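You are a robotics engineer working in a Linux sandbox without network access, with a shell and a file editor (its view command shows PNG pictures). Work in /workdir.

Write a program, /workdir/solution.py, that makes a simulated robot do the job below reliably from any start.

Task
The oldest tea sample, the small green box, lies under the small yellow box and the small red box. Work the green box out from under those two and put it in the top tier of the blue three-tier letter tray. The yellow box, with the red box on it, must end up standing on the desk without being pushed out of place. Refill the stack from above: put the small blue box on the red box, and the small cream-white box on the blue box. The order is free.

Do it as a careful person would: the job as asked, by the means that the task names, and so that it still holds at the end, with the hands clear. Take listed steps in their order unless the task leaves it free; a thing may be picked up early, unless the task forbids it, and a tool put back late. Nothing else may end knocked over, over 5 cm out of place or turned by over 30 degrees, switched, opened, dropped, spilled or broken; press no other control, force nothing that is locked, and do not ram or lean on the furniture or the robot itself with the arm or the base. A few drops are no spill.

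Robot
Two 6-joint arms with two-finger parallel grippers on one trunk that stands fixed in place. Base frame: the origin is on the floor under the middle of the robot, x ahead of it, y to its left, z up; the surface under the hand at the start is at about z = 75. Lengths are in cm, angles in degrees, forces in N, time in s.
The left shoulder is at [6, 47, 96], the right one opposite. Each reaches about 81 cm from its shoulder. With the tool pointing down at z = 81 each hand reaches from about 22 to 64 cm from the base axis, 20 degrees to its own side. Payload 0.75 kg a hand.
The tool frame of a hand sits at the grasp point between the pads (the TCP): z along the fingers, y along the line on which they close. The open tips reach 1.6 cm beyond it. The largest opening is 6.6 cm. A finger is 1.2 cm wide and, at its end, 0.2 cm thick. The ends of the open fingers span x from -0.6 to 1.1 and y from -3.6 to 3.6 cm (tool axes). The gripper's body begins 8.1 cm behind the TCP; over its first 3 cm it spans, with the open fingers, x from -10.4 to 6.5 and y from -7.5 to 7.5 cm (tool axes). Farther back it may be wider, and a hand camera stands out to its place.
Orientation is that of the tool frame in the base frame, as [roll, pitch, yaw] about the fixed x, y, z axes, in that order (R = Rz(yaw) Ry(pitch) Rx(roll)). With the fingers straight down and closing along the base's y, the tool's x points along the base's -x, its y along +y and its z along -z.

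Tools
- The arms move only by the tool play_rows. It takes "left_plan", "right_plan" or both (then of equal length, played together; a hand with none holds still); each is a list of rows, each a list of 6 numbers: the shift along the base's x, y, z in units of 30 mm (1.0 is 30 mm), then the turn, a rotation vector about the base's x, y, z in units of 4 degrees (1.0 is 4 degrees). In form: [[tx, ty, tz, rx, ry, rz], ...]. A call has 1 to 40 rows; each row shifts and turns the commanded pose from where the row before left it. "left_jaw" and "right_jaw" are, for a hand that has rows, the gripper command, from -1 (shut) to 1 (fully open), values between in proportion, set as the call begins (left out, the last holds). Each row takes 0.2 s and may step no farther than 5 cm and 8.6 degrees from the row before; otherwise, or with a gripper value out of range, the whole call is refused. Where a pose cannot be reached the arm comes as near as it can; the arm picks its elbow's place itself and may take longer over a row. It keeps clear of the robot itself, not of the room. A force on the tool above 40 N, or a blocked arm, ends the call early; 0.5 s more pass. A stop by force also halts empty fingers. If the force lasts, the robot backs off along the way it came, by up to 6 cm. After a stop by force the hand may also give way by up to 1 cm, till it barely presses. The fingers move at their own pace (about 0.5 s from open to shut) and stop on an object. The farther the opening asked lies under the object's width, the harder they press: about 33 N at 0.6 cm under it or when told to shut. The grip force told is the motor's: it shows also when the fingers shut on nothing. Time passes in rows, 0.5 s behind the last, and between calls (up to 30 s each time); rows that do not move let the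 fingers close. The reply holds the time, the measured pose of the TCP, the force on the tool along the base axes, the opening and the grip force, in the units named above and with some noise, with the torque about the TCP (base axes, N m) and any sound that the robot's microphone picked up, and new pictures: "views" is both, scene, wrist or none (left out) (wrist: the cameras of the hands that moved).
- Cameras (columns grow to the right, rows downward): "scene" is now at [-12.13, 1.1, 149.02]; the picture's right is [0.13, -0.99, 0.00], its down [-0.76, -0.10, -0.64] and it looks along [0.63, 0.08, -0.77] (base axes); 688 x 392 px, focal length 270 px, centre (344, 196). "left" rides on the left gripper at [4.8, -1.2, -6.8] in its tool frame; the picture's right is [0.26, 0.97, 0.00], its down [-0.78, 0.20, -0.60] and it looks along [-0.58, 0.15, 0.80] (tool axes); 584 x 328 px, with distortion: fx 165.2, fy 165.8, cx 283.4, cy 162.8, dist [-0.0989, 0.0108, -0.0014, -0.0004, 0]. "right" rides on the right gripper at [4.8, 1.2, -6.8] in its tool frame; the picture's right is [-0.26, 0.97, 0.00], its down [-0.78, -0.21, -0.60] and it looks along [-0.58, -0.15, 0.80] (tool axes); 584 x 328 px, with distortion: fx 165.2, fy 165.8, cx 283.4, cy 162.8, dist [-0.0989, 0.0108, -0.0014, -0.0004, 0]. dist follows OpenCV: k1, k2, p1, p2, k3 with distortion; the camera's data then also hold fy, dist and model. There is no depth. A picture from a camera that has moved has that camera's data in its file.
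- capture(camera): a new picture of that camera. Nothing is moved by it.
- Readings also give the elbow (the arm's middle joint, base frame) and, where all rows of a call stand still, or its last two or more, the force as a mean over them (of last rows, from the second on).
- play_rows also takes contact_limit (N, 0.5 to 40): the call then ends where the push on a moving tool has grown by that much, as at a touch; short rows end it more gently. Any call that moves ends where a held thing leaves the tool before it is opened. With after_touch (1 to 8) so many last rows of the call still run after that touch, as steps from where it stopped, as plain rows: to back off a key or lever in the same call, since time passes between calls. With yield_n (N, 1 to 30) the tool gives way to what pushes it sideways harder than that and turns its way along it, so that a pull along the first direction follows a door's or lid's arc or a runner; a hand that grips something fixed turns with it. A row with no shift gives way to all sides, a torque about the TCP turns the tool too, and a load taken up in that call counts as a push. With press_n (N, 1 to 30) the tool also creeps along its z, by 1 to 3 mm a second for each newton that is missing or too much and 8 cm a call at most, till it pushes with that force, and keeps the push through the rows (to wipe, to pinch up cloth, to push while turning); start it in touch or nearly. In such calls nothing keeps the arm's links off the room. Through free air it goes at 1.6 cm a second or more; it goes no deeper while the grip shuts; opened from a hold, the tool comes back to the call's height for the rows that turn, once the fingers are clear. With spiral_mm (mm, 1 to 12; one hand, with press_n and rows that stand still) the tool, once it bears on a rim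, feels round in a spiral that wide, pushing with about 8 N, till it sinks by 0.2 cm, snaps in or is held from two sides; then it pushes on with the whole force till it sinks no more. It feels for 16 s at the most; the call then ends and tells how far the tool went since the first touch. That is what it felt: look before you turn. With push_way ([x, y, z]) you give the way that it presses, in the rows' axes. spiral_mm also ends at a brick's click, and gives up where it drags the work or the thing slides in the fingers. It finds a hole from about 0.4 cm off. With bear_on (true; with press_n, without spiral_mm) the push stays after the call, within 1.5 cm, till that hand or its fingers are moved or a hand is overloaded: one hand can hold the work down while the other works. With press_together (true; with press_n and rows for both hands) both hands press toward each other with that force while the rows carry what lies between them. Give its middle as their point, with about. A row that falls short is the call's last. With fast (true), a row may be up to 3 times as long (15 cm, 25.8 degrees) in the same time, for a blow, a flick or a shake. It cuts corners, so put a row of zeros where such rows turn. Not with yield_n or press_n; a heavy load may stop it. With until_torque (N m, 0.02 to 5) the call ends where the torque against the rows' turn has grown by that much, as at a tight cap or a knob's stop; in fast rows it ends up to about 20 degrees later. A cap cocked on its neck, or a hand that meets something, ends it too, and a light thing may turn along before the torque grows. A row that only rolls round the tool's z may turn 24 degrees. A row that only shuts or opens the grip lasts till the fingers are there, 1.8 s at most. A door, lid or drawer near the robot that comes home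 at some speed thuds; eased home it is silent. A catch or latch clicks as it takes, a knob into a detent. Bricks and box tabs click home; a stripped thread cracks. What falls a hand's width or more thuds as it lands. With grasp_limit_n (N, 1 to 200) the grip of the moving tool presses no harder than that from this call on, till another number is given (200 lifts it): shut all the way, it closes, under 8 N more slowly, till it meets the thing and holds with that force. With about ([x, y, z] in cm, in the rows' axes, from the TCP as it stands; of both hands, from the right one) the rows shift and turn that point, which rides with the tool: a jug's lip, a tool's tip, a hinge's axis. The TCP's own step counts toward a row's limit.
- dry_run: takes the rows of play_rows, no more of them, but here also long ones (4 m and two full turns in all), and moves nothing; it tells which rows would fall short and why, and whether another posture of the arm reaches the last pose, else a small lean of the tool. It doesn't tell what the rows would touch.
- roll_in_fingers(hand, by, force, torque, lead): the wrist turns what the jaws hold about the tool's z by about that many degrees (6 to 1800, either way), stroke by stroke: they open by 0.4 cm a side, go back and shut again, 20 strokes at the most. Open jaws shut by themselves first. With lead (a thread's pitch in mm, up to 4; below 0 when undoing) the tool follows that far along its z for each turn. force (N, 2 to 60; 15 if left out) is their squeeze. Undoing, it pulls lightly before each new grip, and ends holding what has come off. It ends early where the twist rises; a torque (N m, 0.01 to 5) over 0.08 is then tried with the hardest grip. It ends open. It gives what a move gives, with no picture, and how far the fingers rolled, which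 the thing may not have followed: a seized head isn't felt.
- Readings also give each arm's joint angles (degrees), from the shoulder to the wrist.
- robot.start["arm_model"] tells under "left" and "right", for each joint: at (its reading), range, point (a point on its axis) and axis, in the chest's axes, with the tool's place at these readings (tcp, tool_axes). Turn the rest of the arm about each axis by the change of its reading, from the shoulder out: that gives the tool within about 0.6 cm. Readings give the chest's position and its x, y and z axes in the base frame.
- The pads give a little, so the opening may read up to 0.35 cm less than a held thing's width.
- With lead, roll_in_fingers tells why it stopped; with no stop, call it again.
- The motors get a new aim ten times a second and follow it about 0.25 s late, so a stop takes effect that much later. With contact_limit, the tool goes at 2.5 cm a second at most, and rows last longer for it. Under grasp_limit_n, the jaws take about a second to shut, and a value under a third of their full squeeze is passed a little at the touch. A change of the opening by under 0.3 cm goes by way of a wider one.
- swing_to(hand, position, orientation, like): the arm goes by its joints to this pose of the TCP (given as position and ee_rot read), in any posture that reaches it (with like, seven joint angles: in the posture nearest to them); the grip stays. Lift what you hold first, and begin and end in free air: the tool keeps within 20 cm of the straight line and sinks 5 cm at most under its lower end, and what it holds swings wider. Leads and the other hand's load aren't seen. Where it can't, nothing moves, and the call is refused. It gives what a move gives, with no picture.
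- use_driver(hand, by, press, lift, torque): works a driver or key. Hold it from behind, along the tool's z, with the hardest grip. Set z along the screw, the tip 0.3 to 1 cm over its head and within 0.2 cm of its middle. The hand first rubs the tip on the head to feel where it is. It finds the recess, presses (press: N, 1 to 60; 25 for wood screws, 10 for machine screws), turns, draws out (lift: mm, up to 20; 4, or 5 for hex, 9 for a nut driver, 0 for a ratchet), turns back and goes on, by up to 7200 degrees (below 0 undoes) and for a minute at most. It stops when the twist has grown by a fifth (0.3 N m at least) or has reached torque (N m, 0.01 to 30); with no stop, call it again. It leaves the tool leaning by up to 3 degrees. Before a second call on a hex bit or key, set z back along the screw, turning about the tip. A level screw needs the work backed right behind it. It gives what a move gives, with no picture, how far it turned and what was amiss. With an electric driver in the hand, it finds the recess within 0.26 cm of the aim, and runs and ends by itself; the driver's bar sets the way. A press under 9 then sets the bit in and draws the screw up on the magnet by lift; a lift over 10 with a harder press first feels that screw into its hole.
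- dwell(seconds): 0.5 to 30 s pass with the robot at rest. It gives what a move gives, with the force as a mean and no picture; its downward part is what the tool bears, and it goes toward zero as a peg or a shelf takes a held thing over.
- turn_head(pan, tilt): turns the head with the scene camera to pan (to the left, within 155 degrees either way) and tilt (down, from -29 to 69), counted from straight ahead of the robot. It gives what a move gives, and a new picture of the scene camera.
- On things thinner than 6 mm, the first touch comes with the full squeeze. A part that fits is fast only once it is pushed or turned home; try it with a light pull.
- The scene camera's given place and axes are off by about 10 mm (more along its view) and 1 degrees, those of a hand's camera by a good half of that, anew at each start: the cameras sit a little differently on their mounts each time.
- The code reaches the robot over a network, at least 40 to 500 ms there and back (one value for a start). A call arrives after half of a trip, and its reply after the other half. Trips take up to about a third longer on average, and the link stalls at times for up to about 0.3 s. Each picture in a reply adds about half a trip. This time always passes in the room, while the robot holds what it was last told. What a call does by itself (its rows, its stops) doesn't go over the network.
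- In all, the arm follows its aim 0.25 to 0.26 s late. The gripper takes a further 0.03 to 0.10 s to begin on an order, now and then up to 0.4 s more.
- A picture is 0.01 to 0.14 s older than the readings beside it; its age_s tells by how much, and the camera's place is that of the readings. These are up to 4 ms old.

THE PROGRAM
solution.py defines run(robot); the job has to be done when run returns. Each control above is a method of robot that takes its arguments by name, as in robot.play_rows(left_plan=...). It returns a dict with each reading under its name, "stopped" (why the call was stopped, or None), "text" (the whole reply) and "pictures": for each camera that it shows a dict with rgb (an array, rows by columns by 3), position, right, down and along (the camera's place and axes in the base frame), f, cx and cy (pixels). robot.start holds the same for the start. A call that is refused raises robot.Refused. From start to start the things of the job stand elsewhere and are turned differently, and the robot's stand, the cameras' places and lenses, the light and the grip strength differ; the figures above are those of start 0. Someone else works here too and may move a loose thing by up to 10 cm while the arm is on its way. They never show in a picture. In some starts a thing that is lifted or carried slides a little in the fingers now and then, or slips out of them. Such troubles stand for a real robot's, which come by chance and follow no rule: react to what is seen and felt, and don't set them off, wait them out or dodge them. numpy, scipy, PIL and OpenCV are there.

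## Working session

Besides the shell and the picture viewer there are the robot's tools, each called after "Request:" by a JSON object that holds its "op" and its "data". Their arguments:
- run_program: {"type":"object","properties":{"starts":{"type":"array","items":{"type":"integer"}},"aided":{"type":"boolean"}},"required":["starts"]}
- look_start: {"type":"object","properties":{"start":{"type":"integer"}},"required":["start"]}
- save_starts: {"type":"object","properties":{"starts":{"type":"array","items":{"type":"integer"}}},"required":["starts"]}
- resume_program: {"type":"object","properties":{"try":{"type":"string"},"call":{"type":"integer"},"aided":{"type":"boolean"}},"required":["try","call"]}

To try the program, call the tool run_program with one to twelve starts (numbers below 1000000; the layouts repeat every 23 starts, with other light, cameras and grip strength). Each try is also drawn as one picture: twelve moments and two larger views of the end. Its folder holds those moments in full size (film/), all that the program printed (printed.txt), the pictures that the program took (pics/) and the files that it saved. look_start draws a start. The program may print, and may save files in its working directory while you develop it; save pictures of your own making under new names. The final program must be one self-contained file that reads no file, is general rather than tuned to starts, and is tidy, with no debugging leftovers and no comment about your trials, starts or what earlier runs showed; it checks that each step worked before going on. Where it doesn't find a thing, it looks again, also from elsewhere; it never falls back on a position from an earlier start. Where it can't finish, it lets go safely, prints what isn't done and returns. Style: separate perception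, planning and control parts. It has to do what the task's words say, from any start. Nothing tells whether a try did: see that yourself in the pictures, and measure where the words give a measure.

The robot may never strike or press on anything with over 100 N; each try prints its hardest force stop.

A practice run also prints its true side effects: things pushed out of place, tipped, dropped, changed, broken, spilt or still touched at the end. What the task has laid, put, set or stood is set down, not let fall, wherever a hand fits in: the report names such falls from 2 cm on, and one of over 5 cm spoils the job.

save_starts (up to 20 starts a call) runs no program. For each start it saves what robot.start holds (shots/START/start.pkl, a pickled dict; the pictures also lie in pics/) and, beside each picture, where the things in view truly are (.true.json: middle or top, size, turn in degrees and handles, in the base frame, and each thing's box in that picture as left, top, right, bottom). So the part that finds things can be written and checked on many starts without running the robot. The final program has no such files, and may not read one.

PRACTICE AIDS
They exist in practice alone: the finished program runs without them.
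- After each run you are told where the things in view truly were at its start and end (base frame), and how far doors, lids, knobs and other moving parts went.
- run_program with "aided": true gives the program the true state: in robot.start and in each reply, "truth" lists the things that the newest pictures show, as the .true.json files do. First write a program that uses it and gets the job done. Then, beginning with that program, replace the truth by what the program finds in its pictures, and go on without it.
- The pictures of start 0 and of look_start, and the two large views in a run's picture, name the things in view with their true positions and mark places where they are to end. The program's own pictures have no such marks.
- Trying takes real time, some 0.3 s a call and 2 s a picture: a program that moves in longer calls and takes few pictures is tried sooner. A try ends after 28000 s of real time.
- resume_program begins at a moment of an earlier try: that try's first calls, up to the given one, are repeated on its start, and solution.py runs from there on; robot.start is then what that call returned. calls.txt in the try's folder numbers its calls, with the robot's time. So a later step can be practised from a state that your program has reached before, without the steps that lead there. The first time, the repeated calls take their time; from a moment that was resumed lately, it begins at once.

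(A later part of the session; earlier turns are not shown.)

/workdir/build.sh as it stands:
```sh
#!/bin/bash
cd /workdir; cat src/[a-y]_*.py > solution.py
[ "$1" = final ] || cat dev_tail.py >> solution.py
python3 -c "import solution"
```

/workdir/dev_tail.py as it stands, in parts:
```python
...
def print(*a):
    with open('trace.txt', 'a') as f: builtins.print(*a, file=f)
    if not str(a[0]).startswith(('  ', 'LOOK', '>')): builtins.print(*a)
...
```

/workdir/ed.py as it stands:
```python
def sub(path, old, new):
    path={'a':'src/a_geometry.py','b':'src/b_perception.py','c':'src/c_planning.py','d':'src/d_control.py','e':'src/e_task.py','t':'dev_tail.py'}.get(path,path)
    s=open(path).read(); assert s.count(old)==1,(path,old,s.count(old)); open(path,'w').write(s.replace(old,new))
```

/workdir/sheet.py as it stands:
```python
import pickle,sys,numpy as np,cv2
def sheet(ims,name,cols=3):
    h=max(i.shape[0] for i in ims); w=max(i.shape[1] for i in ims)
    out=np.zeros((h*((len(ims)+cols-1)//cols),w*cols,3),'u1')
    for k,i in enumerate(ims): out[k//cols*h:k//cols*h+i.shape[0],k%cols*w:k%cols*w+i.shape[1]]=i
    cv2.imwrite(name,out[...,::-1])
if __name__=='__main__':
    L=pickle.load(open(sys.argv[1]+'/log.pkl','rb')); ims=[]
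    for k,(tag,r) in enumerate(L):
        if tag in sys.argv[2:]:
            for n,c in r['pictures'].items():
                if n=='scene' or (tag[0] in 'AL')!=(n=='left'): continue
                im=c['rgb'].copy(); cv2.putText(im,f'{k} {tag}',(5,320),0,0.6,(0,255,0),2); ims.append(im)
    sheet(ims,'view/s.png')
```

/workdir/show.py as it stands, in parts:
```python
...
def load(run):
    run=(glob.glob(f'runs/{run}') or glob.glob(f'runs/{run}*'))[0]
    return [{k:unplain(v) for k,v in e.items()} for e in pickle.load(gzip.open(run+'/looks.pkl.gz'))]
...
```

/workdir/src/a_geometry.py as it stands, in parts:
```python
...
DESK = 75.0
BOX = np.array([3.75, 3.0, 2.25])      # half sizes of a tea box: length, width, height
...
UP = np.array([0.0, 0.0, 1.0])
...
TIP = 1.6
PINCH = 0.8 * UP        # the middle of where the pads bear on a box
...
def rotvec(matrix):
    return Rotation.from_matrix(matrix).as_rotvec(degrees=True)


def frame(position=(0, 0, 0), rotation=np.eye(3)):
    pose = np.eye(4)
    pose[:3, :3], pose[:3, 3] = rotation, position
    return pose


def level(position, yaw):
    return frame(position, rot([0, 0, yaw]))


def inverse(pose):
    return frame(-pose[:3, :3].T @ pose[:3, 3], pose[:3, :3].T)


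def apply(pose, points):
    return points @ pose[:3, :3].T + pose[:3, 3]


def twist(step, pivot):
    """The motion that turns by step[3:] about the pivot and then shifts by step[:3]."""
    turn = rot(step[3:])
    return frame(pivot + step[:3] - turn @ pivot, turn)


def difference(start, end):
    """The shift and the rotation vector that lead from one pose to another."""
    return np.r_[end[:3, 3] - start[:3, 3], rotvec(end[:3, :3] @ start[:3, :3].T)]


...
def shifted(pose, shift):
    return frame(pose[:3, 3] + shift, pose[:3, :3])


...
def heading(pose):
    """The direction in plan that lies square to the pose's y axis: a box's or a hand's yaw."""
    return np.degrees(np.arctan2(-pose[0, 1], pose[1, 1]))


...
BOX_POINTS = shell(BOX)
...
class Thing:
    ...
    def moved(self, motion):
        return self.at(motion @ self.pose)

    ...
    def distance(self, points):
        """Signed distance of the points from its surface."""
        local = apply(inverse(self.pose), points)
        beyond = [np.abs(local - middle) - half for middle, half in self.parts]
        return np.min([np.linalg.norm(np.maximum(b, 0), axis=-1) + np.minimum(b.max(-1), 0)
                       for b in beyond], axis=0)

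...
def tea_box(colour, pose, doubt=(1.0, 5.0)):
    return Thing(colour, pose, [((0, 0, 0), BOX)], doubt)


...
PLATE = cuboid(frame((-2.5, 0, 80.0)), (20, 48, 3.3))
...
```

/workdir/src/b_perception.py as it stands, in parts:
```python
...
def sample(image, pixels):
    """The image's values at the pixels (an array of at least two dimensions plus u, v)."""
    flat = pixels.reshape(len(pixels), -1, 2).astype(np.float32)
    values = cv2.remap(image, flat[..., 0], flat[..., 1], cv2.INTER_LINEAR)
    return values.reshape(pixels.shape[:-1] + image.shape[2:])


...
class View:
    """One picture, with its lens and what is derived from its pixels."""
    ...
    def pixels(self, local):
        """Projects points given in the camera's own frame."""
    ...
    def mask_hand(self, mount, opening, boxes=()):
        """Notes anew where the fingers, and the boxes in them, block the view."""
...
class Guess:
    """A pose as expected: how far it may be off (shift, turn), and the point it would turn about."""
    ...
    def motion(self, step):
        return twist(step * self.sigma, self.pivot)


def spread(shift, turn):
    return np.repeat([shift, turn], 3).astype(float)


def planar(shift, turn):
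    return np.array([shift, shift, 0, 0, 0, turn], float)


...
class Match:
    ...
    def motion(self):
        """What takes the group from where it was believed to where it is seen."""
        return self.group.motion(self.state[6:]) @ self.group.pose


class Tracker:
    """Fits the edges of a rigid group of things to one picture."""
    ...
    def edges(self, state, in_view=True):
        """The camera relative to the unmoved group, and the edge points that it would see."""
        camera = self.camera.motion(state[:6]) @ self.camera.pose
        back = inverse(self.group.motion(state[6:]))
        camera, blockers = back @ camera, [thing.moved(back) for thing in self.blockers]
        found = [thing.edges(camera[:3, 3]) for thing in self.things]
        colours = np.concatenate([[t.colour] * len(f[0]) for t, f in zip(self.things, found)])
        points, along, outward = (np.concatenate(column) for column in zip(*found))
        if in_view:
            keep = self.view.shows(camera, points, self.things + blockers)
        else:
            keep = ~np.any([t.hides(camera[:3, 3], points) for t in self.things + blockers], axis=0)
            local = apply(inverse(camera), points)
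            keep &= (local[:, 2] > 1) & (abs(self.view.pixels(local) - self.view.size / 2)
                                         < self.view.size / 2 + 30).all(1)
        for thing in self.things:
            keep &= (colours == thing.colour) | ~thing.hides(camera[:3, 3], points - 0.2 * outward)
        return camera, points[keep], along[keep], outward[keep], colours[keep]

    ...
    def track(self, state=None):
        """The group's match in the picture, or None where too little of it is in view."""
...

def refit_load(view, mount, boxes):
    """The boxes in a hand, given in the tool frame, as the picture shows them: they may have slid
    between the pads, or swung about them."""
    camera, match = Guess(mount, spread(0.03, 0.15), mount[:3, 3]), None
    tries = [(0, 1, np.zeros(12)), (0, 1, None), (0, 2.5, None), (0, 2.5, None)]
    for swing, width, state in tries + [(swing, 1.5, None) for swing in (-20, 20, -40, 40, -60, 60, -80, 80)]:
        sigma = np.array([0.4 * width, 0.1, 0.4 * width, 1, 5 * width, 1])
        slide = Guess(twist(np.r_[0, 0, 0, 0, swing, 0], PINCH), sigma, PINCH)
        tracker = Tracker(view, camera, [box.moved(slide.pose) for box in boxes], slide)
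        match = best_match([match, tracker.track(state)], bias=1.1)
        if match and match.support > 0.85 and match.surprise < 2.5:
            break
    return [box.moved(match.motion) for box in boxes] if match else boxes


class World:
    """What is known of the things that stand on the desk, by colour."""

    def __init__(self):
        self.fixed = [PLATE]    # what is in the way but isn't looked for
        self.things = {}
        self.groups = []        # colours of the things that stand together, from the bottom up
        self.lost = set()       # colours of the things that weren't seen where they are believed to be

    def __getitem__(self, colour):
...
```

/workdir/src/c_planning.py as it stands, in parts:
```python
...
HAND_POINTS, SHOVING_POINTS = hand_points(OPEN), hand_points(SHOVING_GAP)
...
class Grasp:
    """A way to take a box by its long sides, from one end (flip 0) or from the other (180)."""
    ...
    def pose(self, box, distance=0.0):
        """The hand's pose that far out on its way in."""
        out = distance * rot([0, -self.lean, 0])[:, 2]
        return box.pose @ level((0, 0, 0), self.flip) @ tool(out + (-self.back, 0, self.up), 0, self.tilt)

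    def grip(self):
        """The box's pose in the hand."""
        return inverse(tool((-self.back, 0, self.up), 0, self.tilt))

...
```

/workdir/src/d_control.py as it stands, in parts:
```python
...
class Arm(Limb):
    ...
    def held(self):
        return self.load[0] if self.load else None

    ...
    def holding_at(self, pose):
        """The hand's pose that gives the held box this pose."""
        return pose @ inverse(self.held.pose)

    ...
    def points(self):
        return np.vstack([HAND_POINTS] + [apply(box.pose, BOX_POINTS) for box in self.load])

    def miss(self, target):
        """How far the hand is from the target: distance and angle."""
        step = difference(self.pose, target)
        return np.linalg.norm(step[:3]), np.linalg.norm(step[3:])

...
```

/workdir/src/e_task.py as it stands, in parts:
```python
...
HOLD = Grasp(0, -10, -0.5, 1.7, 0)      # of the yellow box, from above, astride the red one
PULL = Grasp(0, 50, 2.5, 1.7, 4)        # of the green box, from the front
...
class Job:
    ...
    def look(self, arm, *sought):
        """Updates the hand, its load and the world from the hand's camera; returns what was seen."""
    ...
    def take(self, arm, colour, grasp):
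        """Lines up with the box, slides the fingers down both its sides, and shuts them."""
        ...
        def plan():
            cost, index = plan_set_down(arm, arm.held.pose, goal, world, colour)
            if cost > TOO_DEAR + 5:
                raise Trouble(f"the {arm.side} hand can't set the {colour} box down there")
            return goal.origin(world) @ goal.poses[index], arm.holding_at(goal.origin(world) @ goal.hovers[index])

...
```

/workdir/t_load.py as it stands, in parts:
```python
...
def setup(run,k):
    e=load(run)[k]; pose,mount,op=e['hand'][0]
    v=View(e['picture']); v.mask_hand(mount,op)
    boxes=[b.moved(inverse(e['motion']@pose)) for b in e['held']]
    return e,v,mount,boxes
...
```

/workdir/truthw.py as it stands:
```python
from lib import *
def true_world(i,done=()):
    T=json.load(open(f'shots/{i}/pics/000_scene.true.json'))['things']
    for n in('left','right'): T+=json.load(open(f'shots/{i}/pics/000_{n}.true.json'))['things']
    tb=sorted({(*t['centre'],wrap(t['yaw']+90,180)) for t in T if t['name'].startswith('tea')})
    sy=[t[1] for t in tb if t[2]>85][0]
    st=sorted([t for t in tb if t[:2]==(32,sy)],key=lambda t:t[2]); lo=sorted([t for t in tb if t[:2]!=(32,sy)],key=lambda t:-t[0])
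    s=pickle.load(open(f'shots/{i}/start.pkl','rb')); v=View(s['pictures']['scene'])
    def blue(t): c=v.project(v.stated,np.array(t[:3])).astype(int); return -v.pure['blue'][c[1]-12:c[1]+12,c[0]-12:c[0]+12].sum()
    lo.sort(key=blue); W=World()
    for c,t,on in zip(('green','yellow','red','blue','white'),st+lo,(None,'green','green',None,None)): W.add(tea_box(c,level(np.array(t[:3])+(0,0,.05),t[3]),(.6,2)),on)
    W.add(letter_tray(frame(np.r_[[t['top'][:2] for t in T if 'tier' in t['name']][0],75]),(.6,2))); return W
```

View /workdir/view/s.png

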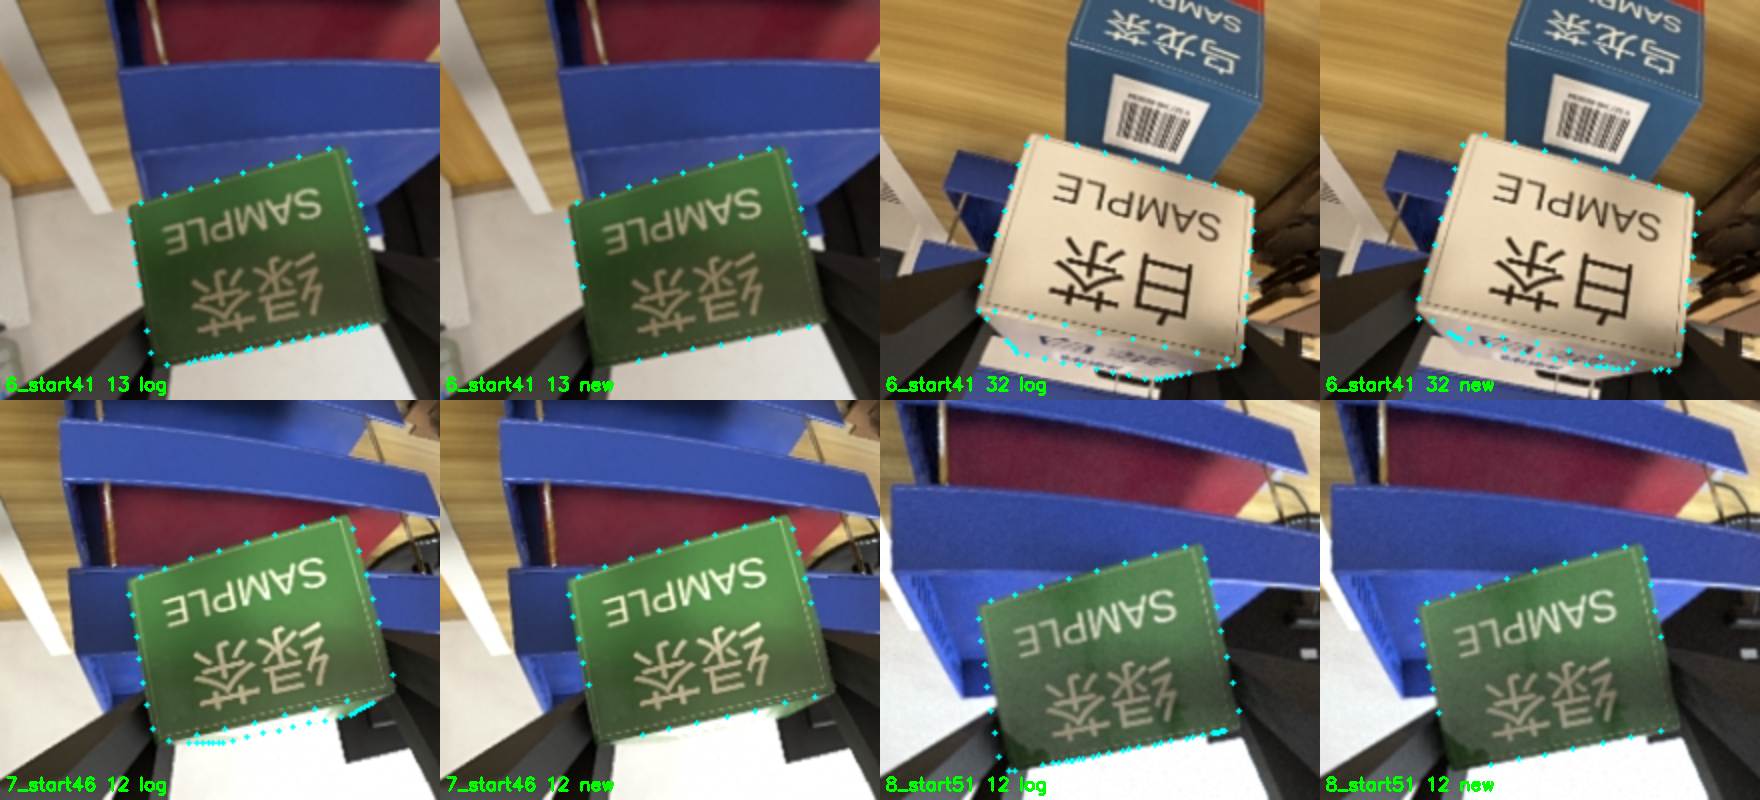

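```bash
cd /workdir && python3 - <<'E'
import re
s=open('src/b_perception.py').read()
a=s.index('def refit_load'); b=s.index('class World:')
s=s[:a]+'''def refit_load(view, mount, boxes):
    """The boxes in a hand, given in the tool frame, as the picture shows them: they may have slid
    down between the pads, or swung about them."""
    camera = Guess(mount, spread(0.03, 0.15), mount[:3, 3])
    slides = [(drop, 0, np.zeros(12)) for drop in (0, 0.5, 1, 1.5, 2)]
    swings = itertools.product([0.6], (0, -15, 15, -30, 30, -45, 45, -60, 60, -75, 75), (np.zeros(12), None))
    best, best_merit = boxes, 0
    for drop, swing, state in (*slides, *swings):
        slide = Guess(twist(np.r_[-drop * boxes[0].pose[:3, 2], 0, swing, 0], PINCH),
                      np.array([0.5, 0.1, 0.5, 1, 6, 1]), PINCH)
        match = Tracker(view, camera, [box.moved(slide.pose) for box in boxes], slide).track(state)
        if not (match and match.good):
            continue
        fitted = [box.moved(match.motion) for box in boxes]
        swung = np.linalg.norm(rotvec(match.motion[:3, :3]))
        merit = match.support * match.traced ** 2 * match.seen ** 0.25 / (1 + swung / 300)
        if merit > best_merit and fitted[0].distance(TIP * UP) < 0:
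            best, best_merit = fitted, merit
            if swung < 5 and match.support > 0.87 and match.traced > 0.78:
                break
    return best


'''+s[b:]
open('src/b_perception.py','w').write(s)
E
./build.sh; cat > t_cap.py <<'E'
# capture rate of refit_load under perturbed beliefs
from t_load import *
from multiprocessing import Pool
import time
R=pickle.load(open('pool.pkl','rb'))
good={}
for run,k,c,C in R:
    if C[0,0]>0.9 and C[0,1]>0.75 and np.hypot(C[0,5],C[0,6])<0.2 and run not in('016_start44','017_start51') and not (run=='018_start49' and k>32): good.setdefault(run,[]).append(k)
def one(run):
    out=[]; L=load(run); rng=np.random.default_rng(1)
    for k in good[run]:
        e=L[k]; pose,mount,op=e['hand'][0]; v=View(e['picture']); v.mask_hand(mount,op)
        boxes=[b.moved(inverse(e['motion']@pose)) for b in e['held']]
        drop=rng.uniform(0,1.6); sw=rng.choice([0,1])*rng.uniform(-70,70)*(len(boxes)==1)
        M=inverse(twist(np.r_[-drop*boxes[0].pose[:3,2],0,sw,0],PINCH))
        t=time.process_time(); o=refit_load(v,mount,[b.moved(M) for b in boxes]); t=time.process_time()-t
        d=difference(boxes[0].pose,o[0].pose)
        out.append((run,k,boxes[0].colour,drop,sw,np.linalg.norm(d[:3]),d[4],t))
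    return out
if __name__=='__main__':
    with Pool(2) as p: O=sum(p.map(one,list(good)),[])
    print(len(O),'time',np.percentile([o[-1] for o in O],[50,90,100]))
    for o in O:
        if o[5]>0.5 or abs(o[6])>7: print('%s %d %s drop %.1f sw %.0f -> %.1f %.0f'%o[:7])
    for run,k,c,g in (('018_start49',33,'white',Grasp(180,30,1.5,.7,15)),('018_start49',34,'white',Grasp(180,30,1.5,.7,15)),('018_start49',38,'white',Grasp(0,40,.5,.7,20)),('017_start51',12,'green',PULL),('017_start51',13,'green',PULL)):
        e,v,mount,boxes=setup(run,k); o=refit_load(v,mount,[tea_box(c,g.grip())]); print(run,k,difference(g.grip(),o[0].pose))
E
time python3 t_cap.py
```

```text
multiprocessing.pool.RemoteTraceback: 
"""
Traceback (most recent call last):
  File "/workdir/t_cap.py", line 16, in one
    t=time.process_time(); o=refit_load(v,mount,[b.moved(M) for b in boxes]); t=time.process_time()-t
                             ~~~~~~~~~~^^^^^^^^^^^^^^^^^^^^^^^^^^^^^^^^^^^^^
  File "/workdir/src/b_perception.py", line 420, in refit_load
    match = Tracker(view, camera, [box.moved(slide.pose) for box in boxes], slide).track(state)
  File "/workdir/src/b_perception.py", line 314, in track
    state, _ = self.search()
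               ~~~~~~~~~~~^^
  File "/workdir/src/b_perception.py", line 237, in search
    camera, points, _, outward, colours = self.edges(mean, in_view=False)
                                          ~~~~~~~~~~^^^^^^^^^^^^^^^^^^^^^
  File "/workdir/src/b_perception.py", line 212, in edges
    found = [thing.edges(camera[:3, 3]) for thing in self.things]
             ~~~~~~~~~~~^^^^^^^^^^^^^^^
  File "/workdir/src/a_geometry.py", line 195, in edges
    points, along, outward = np.array(found).transpose(1, 0, 2)
                             ~~~~~~~~~~~~~~~~~~~~~~~~~^^^^^^^^^
ValueError: axes don't match array
"""

The above exception was the direct cause of the following exception:

Traceback (most recent call last):
  File "/workdir/t_cap.py", line 21, in <module>
    with Pool(2) as p: O=sum(p.map(one,list(good)),[])
                             ~~~~~^^^^^^^^^^^^^^^^
ValueError: axes don't match array

real	0m54.581s
user	1m40.496s
sys	0m0.618s
```

```bash
cd /workdir && python3 - <<'E'
from ed import sub
sub('a','''points, along, outward = np.array(found).transpose(1, 0, 2)
        turn = self.pose''','''points, along, outward = np.reshape(found, (-1, 3, 3)).transpose(1, 0, 2)
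        turn = self.pose''')
sub('b','''    flat = pixels.reshape(len(pixels), -1, 2).astype(np.float32)
    values = cv2.remap(image, flat[..., 0], flat[..., 1], cv2.INTER_LINEAR)
    return values.reshape(pixels.shape[:-1] + image.shape[2:])
''','''    shape = pixels.shape[:-1] + image.shape[2:]
    if not pixels.size:
        return np.zeros(shape)
    flat = pixels.reshape(len(pixels), -1, 2).astype(np.float32)
    return cv2.remap(image, flat[..., 0], flat[..., 1], cv2.INTER_LINEAR).reshape(shape)
''')
sub('b','''        colours = np.concatenate([[t.colour] * len(f[0]) for t, f in zip(self.things, found)])
''','''        colours = np.repeat([thing.colour for thing in self.things], [len(own[0]) for own in found])
''')
E
./build.sh; python3 - <<'E'
import sys; sys.path.insert(0,'/workdir')
import os; os.chdir('/workdir')
from t_load import *
e,v,mount,boxes=setup('018_start49',33)
b=tea_box('white',frame(mount[:3,3]))
camera = Guess(mount, spread(0.03, 0.15), mount[:3, 3])
T=Tracker(v,camera,[b],Guess(np.eye(4),planar(1,1),PINCH),[PLATE]); print(T.track(),T.track(np.zeros(12)))
E
time python3 t_cap.py
```

```text
None None
133 time [1.53 1.73 2.05]
016_start39 10 yellow drop 0.8 sw -0 -> 0.4 -63
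016_start39 28 white drop 1.2 sw -24 -> 0.9 2
017_start46 14 green drop 0.9 sw -66 -> 1.3 23
018_start51 14 green drop 0.9 sw -66 -> 0.5 8
018_start49 33 [ 0.77 -0.02  1.26  0.41 49.88  0.7 ]
018_start49 34 [ 0.54  0.01  1.1   0.57 40.94 -0.39]
018_start49 38 [ 0.54 -0.01  0.51 -0.29 -1.32 -0.12]
017_start51 12 [ 1.89 -0.08  0.56  0.15 30.78 -0.83]
017_start51 13 [ 0.19  0.07  0.67 -0.43 -8.49 -0.68]/workdir/src/a_geometry.py:189: RuntimeWarning: divide by zero encountered in divide
  facing = (signs * seen_from - half) / np.linalg.norm(seen_from)

real	1m18.345s
user	2m19.286s
sys	0m0.785s
```

```bash
cd /workdir && cat > t_cand.py <<'E'
from t_load import *
def cands(view,mount,boxes):
    camera = Guess(mount, spread(0.03, 0.15), mount[:3, 3])
    slides = [(drop, 0, np.zeros(12)) for drop in (0, 0.5, 1, 1.5, 2)]
    swings = itertools.product([0.6], (0, -15, 15, -30, 30, -45, 45, -60, 60, -75, 75), (np.zeros(12), None))
    for drop, swing, state in (*slides, *swings):
        slide = Guess(twist(np.r_[-drop * boxes[0].pose[:3, 2], 0, swing, 0], PINCH),np.array([0.5, 0.1, 0.5, 1, 6, 1]), PINCH)
        m = Tracker(view, camera, [box.moved(slide.pose) for box in boxes], slide).track(state)
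        if m and m.support>0.7:
            d=difference(frame(PINCH),m.motion@frame(PINCH))
            print(drop,swing,state is None,'s%.2f n%.0f sur%.1f good%d tr%.2f merit %.2f tip %.2f'%(m.support,m.seen,m.surprise,m.good,m.traced,m.support*m.traced**2*m.seen**.25/(1+abs(d[4])/300),boxes[0].moved(m.motion).distance(TIP*UP)),d.round(1))
if __name__=='__main__':
  for k in (12,13):
    e,v,mount,boxes=setup('017_start51',k); print(k); cands(v,mount,[tea_box('green',PULL.grip())])
E
python3 t_cand.py
```

```text
12
0.6 0 False s0.70 n14 sur1.3 good1 tr0.52 merit 0.36 tip -0.62 [ 0.5  0.   0.9 -0.4 -2.3  0.5]
0.6 30 False s0.83 n15 sur1.4 good1 tr0.64 merit 0.61 tip -0.37 [ 0.7 -0.1  0.7  0.2 30.8 -0.8]
0.6 45 True s1.00 n44 sur4.7 good1 tr0.95 merit 1.93 tip 0.49 [ 1.9 -0.1  1.6  0.6 59.3 -0.5]
0.6 60 True s1.00 n44 sur4.0 good1 tr0.95 merit 1.93 tip 0.48 [ 1.9 -0.1  1.6  0.6 59.4 -0.5]
0.6 75 True s1.00 n44 sur4.8 good1 tr0.95 merit 1.93 tip 0.48 [ 1.9 -0.1  1.6  0.6 59.4 -0.5]
13
0.5 0 False s0.75 n15 sur0.9 good1 tr0.57 merit 0.49 tip -1.14 [ 0.5 -0.   0.1  0.  -0.5 -0.6]
0.6 45 True s0.98 n42 sur4.8 good1 tr0.98 merit 2.02 tip 0.57 [ 2.  -0.1  1.6  1.2 58.3 -1. ]
0.6 60 True s1.00 n44 sur4.1 good1 tr0.93 merit 1.86 tip 0.49 [ 1.9 -0.1  1.6  1.1 59.3 -0.5]
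0.6 75 True s1.00 n44 sur4.9 good1 tr0.93 merit 1.86 tip 0.49 [ 1.9 -0.1  1.6  1.2 59.3 -0.4]
```

```bash
cd /workdir && python3 - <<'E'
from ed import sub
sub('b','''    swings = itertools.product([0.6], (0, -15, 15, -30, 30, -45, 45, -60, 60, -75, 75), (np.zeros(12), None))
''','''    swings = [(drop, swing, state) for swing in sorted(range(-75, 76, 15), key=abs)
              for drop, state in ((0.6, np.zeros(12)), (0.6, None), (1.8, None))]
''')
sub('b','fitted[0].distance(TIP * UP) < 0:','fitted[0].distance(TIP * UP) < 1:')
sub('b','for drop, swing, state in (*slides, *swings):','for drop, swing, state in slides + swings:')
E
./build.sh; time python3 t_cap.py
```

```text
133 time [2.45 2.77 3.43]
016_start39 10 yellow drop 0.8 sw -0 -> 0.4 -63
016_start39 28 white drop 1.2 sw -24 -> 0.9 2
018_start51 14 green drop 0.9 sw -66 -> 0.5 8
018_start49 33 [ 0.77 -0.02  1.26  0.41 49.88  0.7 ]
018_start49 34 [ 0.54  0.01  1.1   0.57 40.94 -0.39]
018_start49 38 [ 0.54 -0.01  0.51 -0.29 -1.32 -0.12]
017_start51 12 [ 3.99 -0.09  0.82  0.62 59.5  -0.47]
017_start51 13 [ 4.   -0.13  0.8   1.24 58.34 -1.02]
real	1m59.360s
user	3m33.910s
sys	0m0.865s
```

```bash
cd /workdir && cat t_plan.py; cat lib.py | head -30
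```

```text
from lib import *
from truthw import true_world
import time
limbs=[Limb(s) for s in HANDS]
for i in range(23):
    W=true_world(i); g=W.remove('green')
    for c in ('yellow','red'): W.things[c]=W[c].moved(frame((0,0,-4.5)))
    out=[]
    for c,b in (('blue','red'),('white','blue')):
        t=time.time(); cost,l,gr=plan_grasp(limbs,W,c,on_box(b))
        P=W[c].pose; out.append('%s(%.0f %.0f y%.0f)'%(c[0],*P[:2,3],wrap(heading(P),180))+(' %.1f %s az%.0f t%d b%.1f u%.1f %.1fs'%(cost,l.side[0],heading(gr.pose(W[c])),gr.tilt,gr.back,gr.up,time.time()-t) if l else ' NONE'))
        W.things[c]=W[c].at(shifted(W[b].pose,(0,0,4.5)))
    print(i,'%.0f'%g.place[1],' | '.join(out))
import glob,pickle,json
for _f in sorted(glob.glob('/workdir/src/[a-y]_*.py')): exec(compile(open(_f).read(),_f,'exec'))
np.set_printoptions(precision=2,suppress=True,linewidth=200)
from sheet import sheet
def readpose(r,h): return frame(r[h+'_position'],Rotation.from_euler('xyz',r[h+'_ee_rot'],degrees=True).as_matrix())
def draw(rgb,view,items,crop=None,z=2):
    x,y,w,h=crop or (0,0,rgb.shape[1],rgb.shape[0])
    im=cv2.resize(rgb[y:y+h,x:x+w],None,fx=z,fy=z,interpolation=cv2.INTER_CUBIC)
    for uv,col in items:
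        for u in uv: cv2.circle(im,tuple(np.round((np.clip(u,-1e4,1e4)-[x,y]+0.5)*z-0.5).astype(int)),1,col,-1)
    return im
```

```bash
cd /workdir && python3 t_plan.py > /tmp/p0.txt; python3 - <<'E'
from ed import sub
sub('c','''    for flip, tilt, back, up in itertools.product((0, 180), range(-20, 51, 10), (-1, 0.5, 1.5, 2.2), (0.7, 1.4)):
        grasp = Grasp(flip, tilt, back, up, tilt / 2)
''','''    for flip, tilt, lever, up in itertools.product((0, 180), range(-20, 51, 10), (-1.4, -0.7, 0, 0.8, 1.6), (0.7, 1.4)):
        grasp = Grasp(flip, tilt, lever + PINCH[2] * np.sin(np.radians(tilt)), up, tilt / 2)
''')
sub('c','''+ 0.1 * (back - np.sin(np.radians(tilt))) ** 2 + 0.3''','''+ 0.5 * lever ** 2 + 0.3''')
E
python3 t_plan.py > /tmp/p1.txt; paste -d'\n' /tmp/p0.txt /tmp/p1.txt
```

```text
0 6 b(37 -5 y36) 2.0 r az36 t20 b-1.0 u1.4 0.3s | w(39 -15 y13) 0.2 r az13 t40 b0.5 u0.7 0.3s
0 6 b(37 -5 y36) 2.2 r az36 t20 b-0.4 u1.4 0.4s | w(39 -15 y13) 0.2 r az13 t40 b0.5 u0.7 0.4s
1 6 b(41 -7 y-38) 0.4 l az-38 t30 b-1.0 u0.7 0.3s | w(24 -9 y21) 0.9 r az-159 t30 b-1.0 u0.7 0.4s
1 6 b(41 -7 y-38) 0.6 r az-38 t20 b0.3 u0.7 0.4s | w(24 -9 y21) 1.2 r az-159 t30 b-0.3 u0.7 0.5s
2 1 b(29 -12 y79) 0.5 r az79 t10 b-1.0 u0.7 0.3s | w(32 -22 y-69) 0.0 r az111 t30 b0.5 u0.7 0.3s
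2 1 b(29 -12 y79) 0.5 r az79 t10 b0.1 u0.7 0.4s | w(32 -22 y-69) 0.0 r az111 t30 b0.4 u0.7 0.4s
3 6 b(44 -4 y-21) 0.5 r az-21 t30 b-1.0 u0.7 0.3s | w(26 -18 y15) 0.9 r az-165 t30 b0.5 u0.7 0.4s
3 6 b(44 -4 y-21) 0.6 r az-21 t20 b0.3 u0.7 0.3s | w(26 -18 y15) 0.9 r az-165 t30 b0.4 u0.7 0.4s
4 6 b(46 -11 y-45) 0.1 r az-45 t30 b0.5 u0.7 0.3s | w(32 -10 y-86) 0.1 r az94 t40 b0.5 u0.7 0.3s
4 6 b(46 -11 y-45) 0.1 r az-45 t30 b0.4 u0.7 0.3s | w(32 -10 y-86) 0.1 r az94 t40 b0.5 u0.7 0.4s
5 1 b(48 -4 y-82) NONE | w(23 -16 y-18) 0.0 r az162 t30 b0.5 u0.7 0.3s
5 1 b(48 -4 y-82) NONE | w(23 -16 y-18) 0.0 r az162 t30 b0.4 u0.7 0.4s
6 6 b(37 -9 y14) 0.4 r az14 t30 b0.5 u1.4 0.3s | w(26 -14 y37) 2.9 r az37 t-20 b-1.0 u0.7 0.5s
6 6 b(37 -9 y14) 0.4 r az14 t30 b0.4 u1.4 0.3s | w(26 -14 y37) 3.1 r az37 t-20 b-1.0 u0.7 0.5s
7 6 b(44 0 y-90) 1.0 r az90 t40 b0.5 u0.7 0.3s | w(23 -8 y47) 1.5 l az-133 t20 b0.5 u0.7 0.3s
7 6 b(44 0 y-90) 1.0 r az90 t40 b0.5 u0.7 0.4s | w(23 -8 y47) 1.6 l az-133 t20 b1.1 u0.7 0.4s
8 6 b(36 -14 y46) 1.1 r az46 t20 b0.5 u0.7 0.4s | w(24 -9 y51) 0.6 l az-129 t20 b1.5 u0.7 0.3s
8 6 b(36 -14 y46) 1.1 r az46 t20 b0.3 u0.7 0.4s | w(24 -9 y51) 0.7 l az-129 t20 b1.1 u0.7 0.4s
9 1 b(42 -18 y38) 0.4 r az38 t10 b0.5 u0.7 0.3s | w(23 -12 y67) NONE
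9 1 b(42 -18 y38) 0.4 r az38 t10 b0.1 u0.7 0.3s | w(23 -12 y67) NONE
10 6 b(41 -9 y-79) 0.0 r az101 t40 b0.5 u0.7 0.3s | w(24 -6 y66) NONE
10 6 b(41 -9 y-79) 0.0 r az101 t40 b0.5 u0.7 0.4s | w(24 -6 y66) NONE
11 6 b(50 -18 y-18) 0.1 r az-18 t40 b1.5 u0.7 0.3s | w(38 -4 y68) 0.9 r az68 t30 b0.5 u0.7 0.4s
11 6 b(50 -18 y-18) 0.2 r az-18 t50 b0.6 u0.7 0.4s | w(38 -4 y68) 0.9 r az68 t30 b0.4 u0.7 0.5s
12 1 b(42 -9 y43) 0.2 r az43 t20 b0.5 u0.7 0.3s | w(24 -16 y73) 0.9 l az-107 t30 b1.5 u1.4 0.3s
12 1 b(42 -9 y43) 0.2 r az43 t20 b0.3 u0.7 0.4s | w(24 -16 y73) 1.3 l az-107 t30 b1.2 u1.4 0.3s
13 6 b(39 -11 y-52) 0.0 r az-52 t40 b0.5 u0.7 0.4s | w(23 -18 y-43) 0.1 r az137 t40 b0.5 u0.7 0.3s
13 6 b(39 -11 y-52) 0.0 r az-52 t40 b0.5 u0.7 0.3s | w(23 -18 y-43) 0.1 r az137 t40 b0.5 u0.7 0.4s
14 6 b(41 -13 y-9) 0.0 r az-9 t40 b0.5 u0.7 0.3s | w(23 -13 y31) 1.5 r az-149 t30 b0.5 u0.7 0.3s
14 6 b(41 -13 y-9) 0.0 r az-9 t40 b0.5 u0.7 0.3s | w(23 -13 y31) 1.5 r az-149 t30 b0.4 u0.7 0.4s
15 6 b(42 -6 y81) 0.1 r az81 t30 b0.5 u0.7 0.3s | w(26 -13 y-54) 0.1 r az126 t40 b0.5 u0.7 0.3s
15 6 b(42 -6 y81) 0.1 r az81 t30 b0.4 u0.7 0.4s | w(26 -13 y-54) 0.1 r az126 t40 b0.5 u0.7 0.4s
16 6 b(40 -10 y59) 0.8 r az59 t20 b-1.0 u0.7 0.3s | w(30 -15 y-15) 0.1 r az165 t40 b0.5 u0.7 0.3s
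16 6 b(40 -10 y59) 1.1 r az59 t20 b0.3 u1.4 0.4s | w(30 -15 y-15) 0.1 r az165 t40 b0.5 u0.7 0.4s
17 6 b(47 -14 y-46) 0.0 r az-46 t40 b0.5 u0.7 0.3s | w(30 -5 y-41) 0.1 r az139 t40 b0.5 u0.7 0.3s
17 6 b(47 -14 y-46) 0.0 r az-46 t40 b0.5 u0.7 0.4s | w(30 -5 y-41) 0.1 r az139 t40 b0.5 u0.7 0.4s
18 6 b(44 -5 y0) 0.4 r az-0 t30 b-1.0 u0.7 0.3s | w(24 -14 y69) 0.6 l az-111 t40 b2.2 u1.4 0.3s
18 6 b(44 -5 y0) 0.5 r az-0 t30 b-0.3 u0.7 0.4s | w(24 -14 y69) 1.0 l az-111 t40 b1.3 u1.4 0.4s
19 6 b(43 -4 y-55) 0.7 l az-55 t20 b-1.0 u0.7 0.3s | w(22 -18 y13) 0.7 r az-167 t40 b0.5 u0.7 0.3s
19 6 b(43 -4 y-55) 1.0 l az-55 t20 b-0.4 u0.7 0.4s | w(22 -18 y13) 0.6 r az-167 t40 b0.5 u0.7 0.4s
20 6 b(47 3 y34) 1.1 r az34 t30 b0.5 u1.4 0.3s | w(22 -3 y-83) NONE
20 6 b(47 3 y34) 1.0 r az34 t30 b0.4 u1.4 0.4s | w(22 -3 y-83) NONE
21 1 b(39 -18 y-61) 0.0 r az119 t30 b0.5 u0.7 0.3s | w(29 -10 y5) 0.6 r az5 t20 b0.5 u1.4 0.3s
21 1 b(39 -18 y-61) 0.0 r az119 t30 b0.4 u0.7 0.4s | w(29 -10 y5) 0.6 r az5 t20 b0.3 u0.7 0.4s
22 6 b(40 -16 y-62) 0.0 r az118 t40 b0.5 u0.7 0.3s | w(29 -11 y39) 1.8 r az39 t20 b0.5 u0.7 0.5s
22 6 b(40 -16 y-62) 0.0 r az118 t40 b0.5 u0.7 0.4s | w(29 -11 y39) 1.9 r az39 t20 b0.3 u0.7 0.5s
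```

```bash
cd /workdir && for r in runs/01[5-8]*; do echo -n "${r:5} "; awk '/> restore/{f=1} f&&/jaw l 6.6/{print p2 " | " p1; exit} f&&/ l n/{p2=p1; match($0,/miss \[[^]]*\]/); p1=substr($0,RSTART+5,RLENGTH-5)}' $r/trace.txt; done; sed -n '/def touch_down/,/return False/p' src/d_control.py
```

```text
015_start24 [ 0.05 -0.06 -0.02] | [-0.01  0.13  0.56]
015_start29 [-0.14 -0.1  -0.06] | [ 0.08 -0.17  0.66]
015_start37 [ 0.05 -0.04  0.05] | [-0.   -0.15  0.43]
015_start38 [-0.11 -0.04  0.02] | [0.06 0.03 0.35]
016_start39 [0.03 0.01 0.06] | [ 0.05 -0.11  0.45]
016_start40 016_start41 [-0.05  0.08  0.15] | [-0.04 -0.09  0.41]
016_start42 [-0.06  0.06 -0.15] | [-0.09  0.03  0.42]
016_start43 [-0.06  0.03  0.05] | [ 0.04 -0.02  0.43]
016_start44 [ 0.02  0.19 -0.15] | [0.03 0.02 0.92]
017_start40 [ 0.06 -0.01  0.18] | [-0.02 -0.11  0.55]
017_start43 [-0.   -0.04  0.08] | [ 0.08 -0.09  0.58]
017_start44 [-0.12 -0.26  0.35] | [-0.41  0.22  0.61]
017_start45 [ 0.14 -0.09  0.07] | [ 0.15 -0.1   0.61]
017_start46 [-0.09 -0.03  0.11] | [-0.03 -0.11  0.45]
017_start51 [-0.03  0.    0.12] | [-0.08 -0.04  0.46]
018_start47 [-0.11  0.06  0.  ] | [-0.01 -0.01  0.45]
018_start48 [-0.03 -0.18 -0.02] | [-0.14 -0.02  0.53]
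018_start49 [-0.02 -0.07  0.09] | [ 0.03 -0.09  0.43]
018_start50 [-0.1  -0.03 -0.05] | [ 0.04 -0.19  0.54]
018_start51 [-0.06 -0.06 -0.03] | [0.05 0.01 0.42]
018_start55 [-0.06 -0.09 -0.01] | [ 0.1  -0.29  0.49]
    def touch_down(self, target):
        """Sinks a little past the target, till something bears the hand, and stops pressing on it.

        Returns whether anything does."""
        for depth in (0.4, 0.9, 1.4):
            self.move(shifted(target, -depth * UP), pace=0.4, tries=1)
            short = self.pose[2, 3] - target[2, 3] + depth
            if short > 0.25:
                self.follow([self.read, shifted(self.read, short * UP)])
                return True
        return False
```

```bash
cd /workdir && python3 - <<'E'
from ed import sub
sub('e','''        self.home = None        # the pose of the stack's lowest box
''','''        self.home = None        # the pose of the stack's lowest box
        self.home_error = None  # how the left hand lay off its readings when it first took the yellow box
''')
sub('e','''        """Lines up with the box, slides the fingers down both its sides, and shuts them."""
''','''        """Lines up with the box, slides the fingers down both its sides, and shuts them.

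        Returns the pose in which the box was last seen to stand."""
''')
sub('e','''        self.done.difference_update(pile)

    def release''','''        self.done.difference_update(pile)
        return box.pose

    def release''')
sub('e','''        self.take(holder, "yellow", HOLD)
        stood = holder.pose @ holder.held.pose
        if on_green and np.linalg.norm(stood[:2, 3] - self.home[:2, 3]) < 1.5:
            self.home = level((*stood[:2, 3], DESK + BOX[2]), heading(stood))
''','''        stood = self.take(holder, "yellow", HOLD)
        if self.home_error is None:
            self.home, self.home_error = level((*stood[:2, 3], DESK + BOX[2]), heading(stood)), holder.error
''')
sub('e','''        self.look(holder)
        hover = holder.holding_at(shifted(self.home, 3 * UP))
''','''        self.look(holder)
        holder.error = self.home_error
        hover = holder.holding_at(shifted(self.home, 3 * UP))
''')
sub('e','''            rest, hover = plan()
            if arm.miss(hover)[0] < 1.5:
                break
''','''            rest, hover = plan()
            if np.less(arm.miss(hover), (1.5, 6)).all():
                break
''')
sub('d','''    def points(self):
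        return np.vstack([HAND_POINTS] + [apply(box.pose, BOX_POINTS) for box in self.load])
''','''    def points(self):
        """Points on the hand and its load, also where that would be if it slid down on the way."""
        return np.vstack([HAND_POINTS] + [apply(box.pose, BOX_POINTS - slide * UP)
                                          for box in self.load for slide in (0, 2)])
''')
sub('b','''    swings = [(drop, swing, state) for swing in sorted(range(-75, 76, 15), key=abs)
''','''    widest = 75 if len(boxes) == 1 else 15
    swings = [(drop, swing, state) for swing in sorted(range(-widest, widest + 1, 15), key=abs)
''')
E
./build.sh
```

```text
(no output)
```

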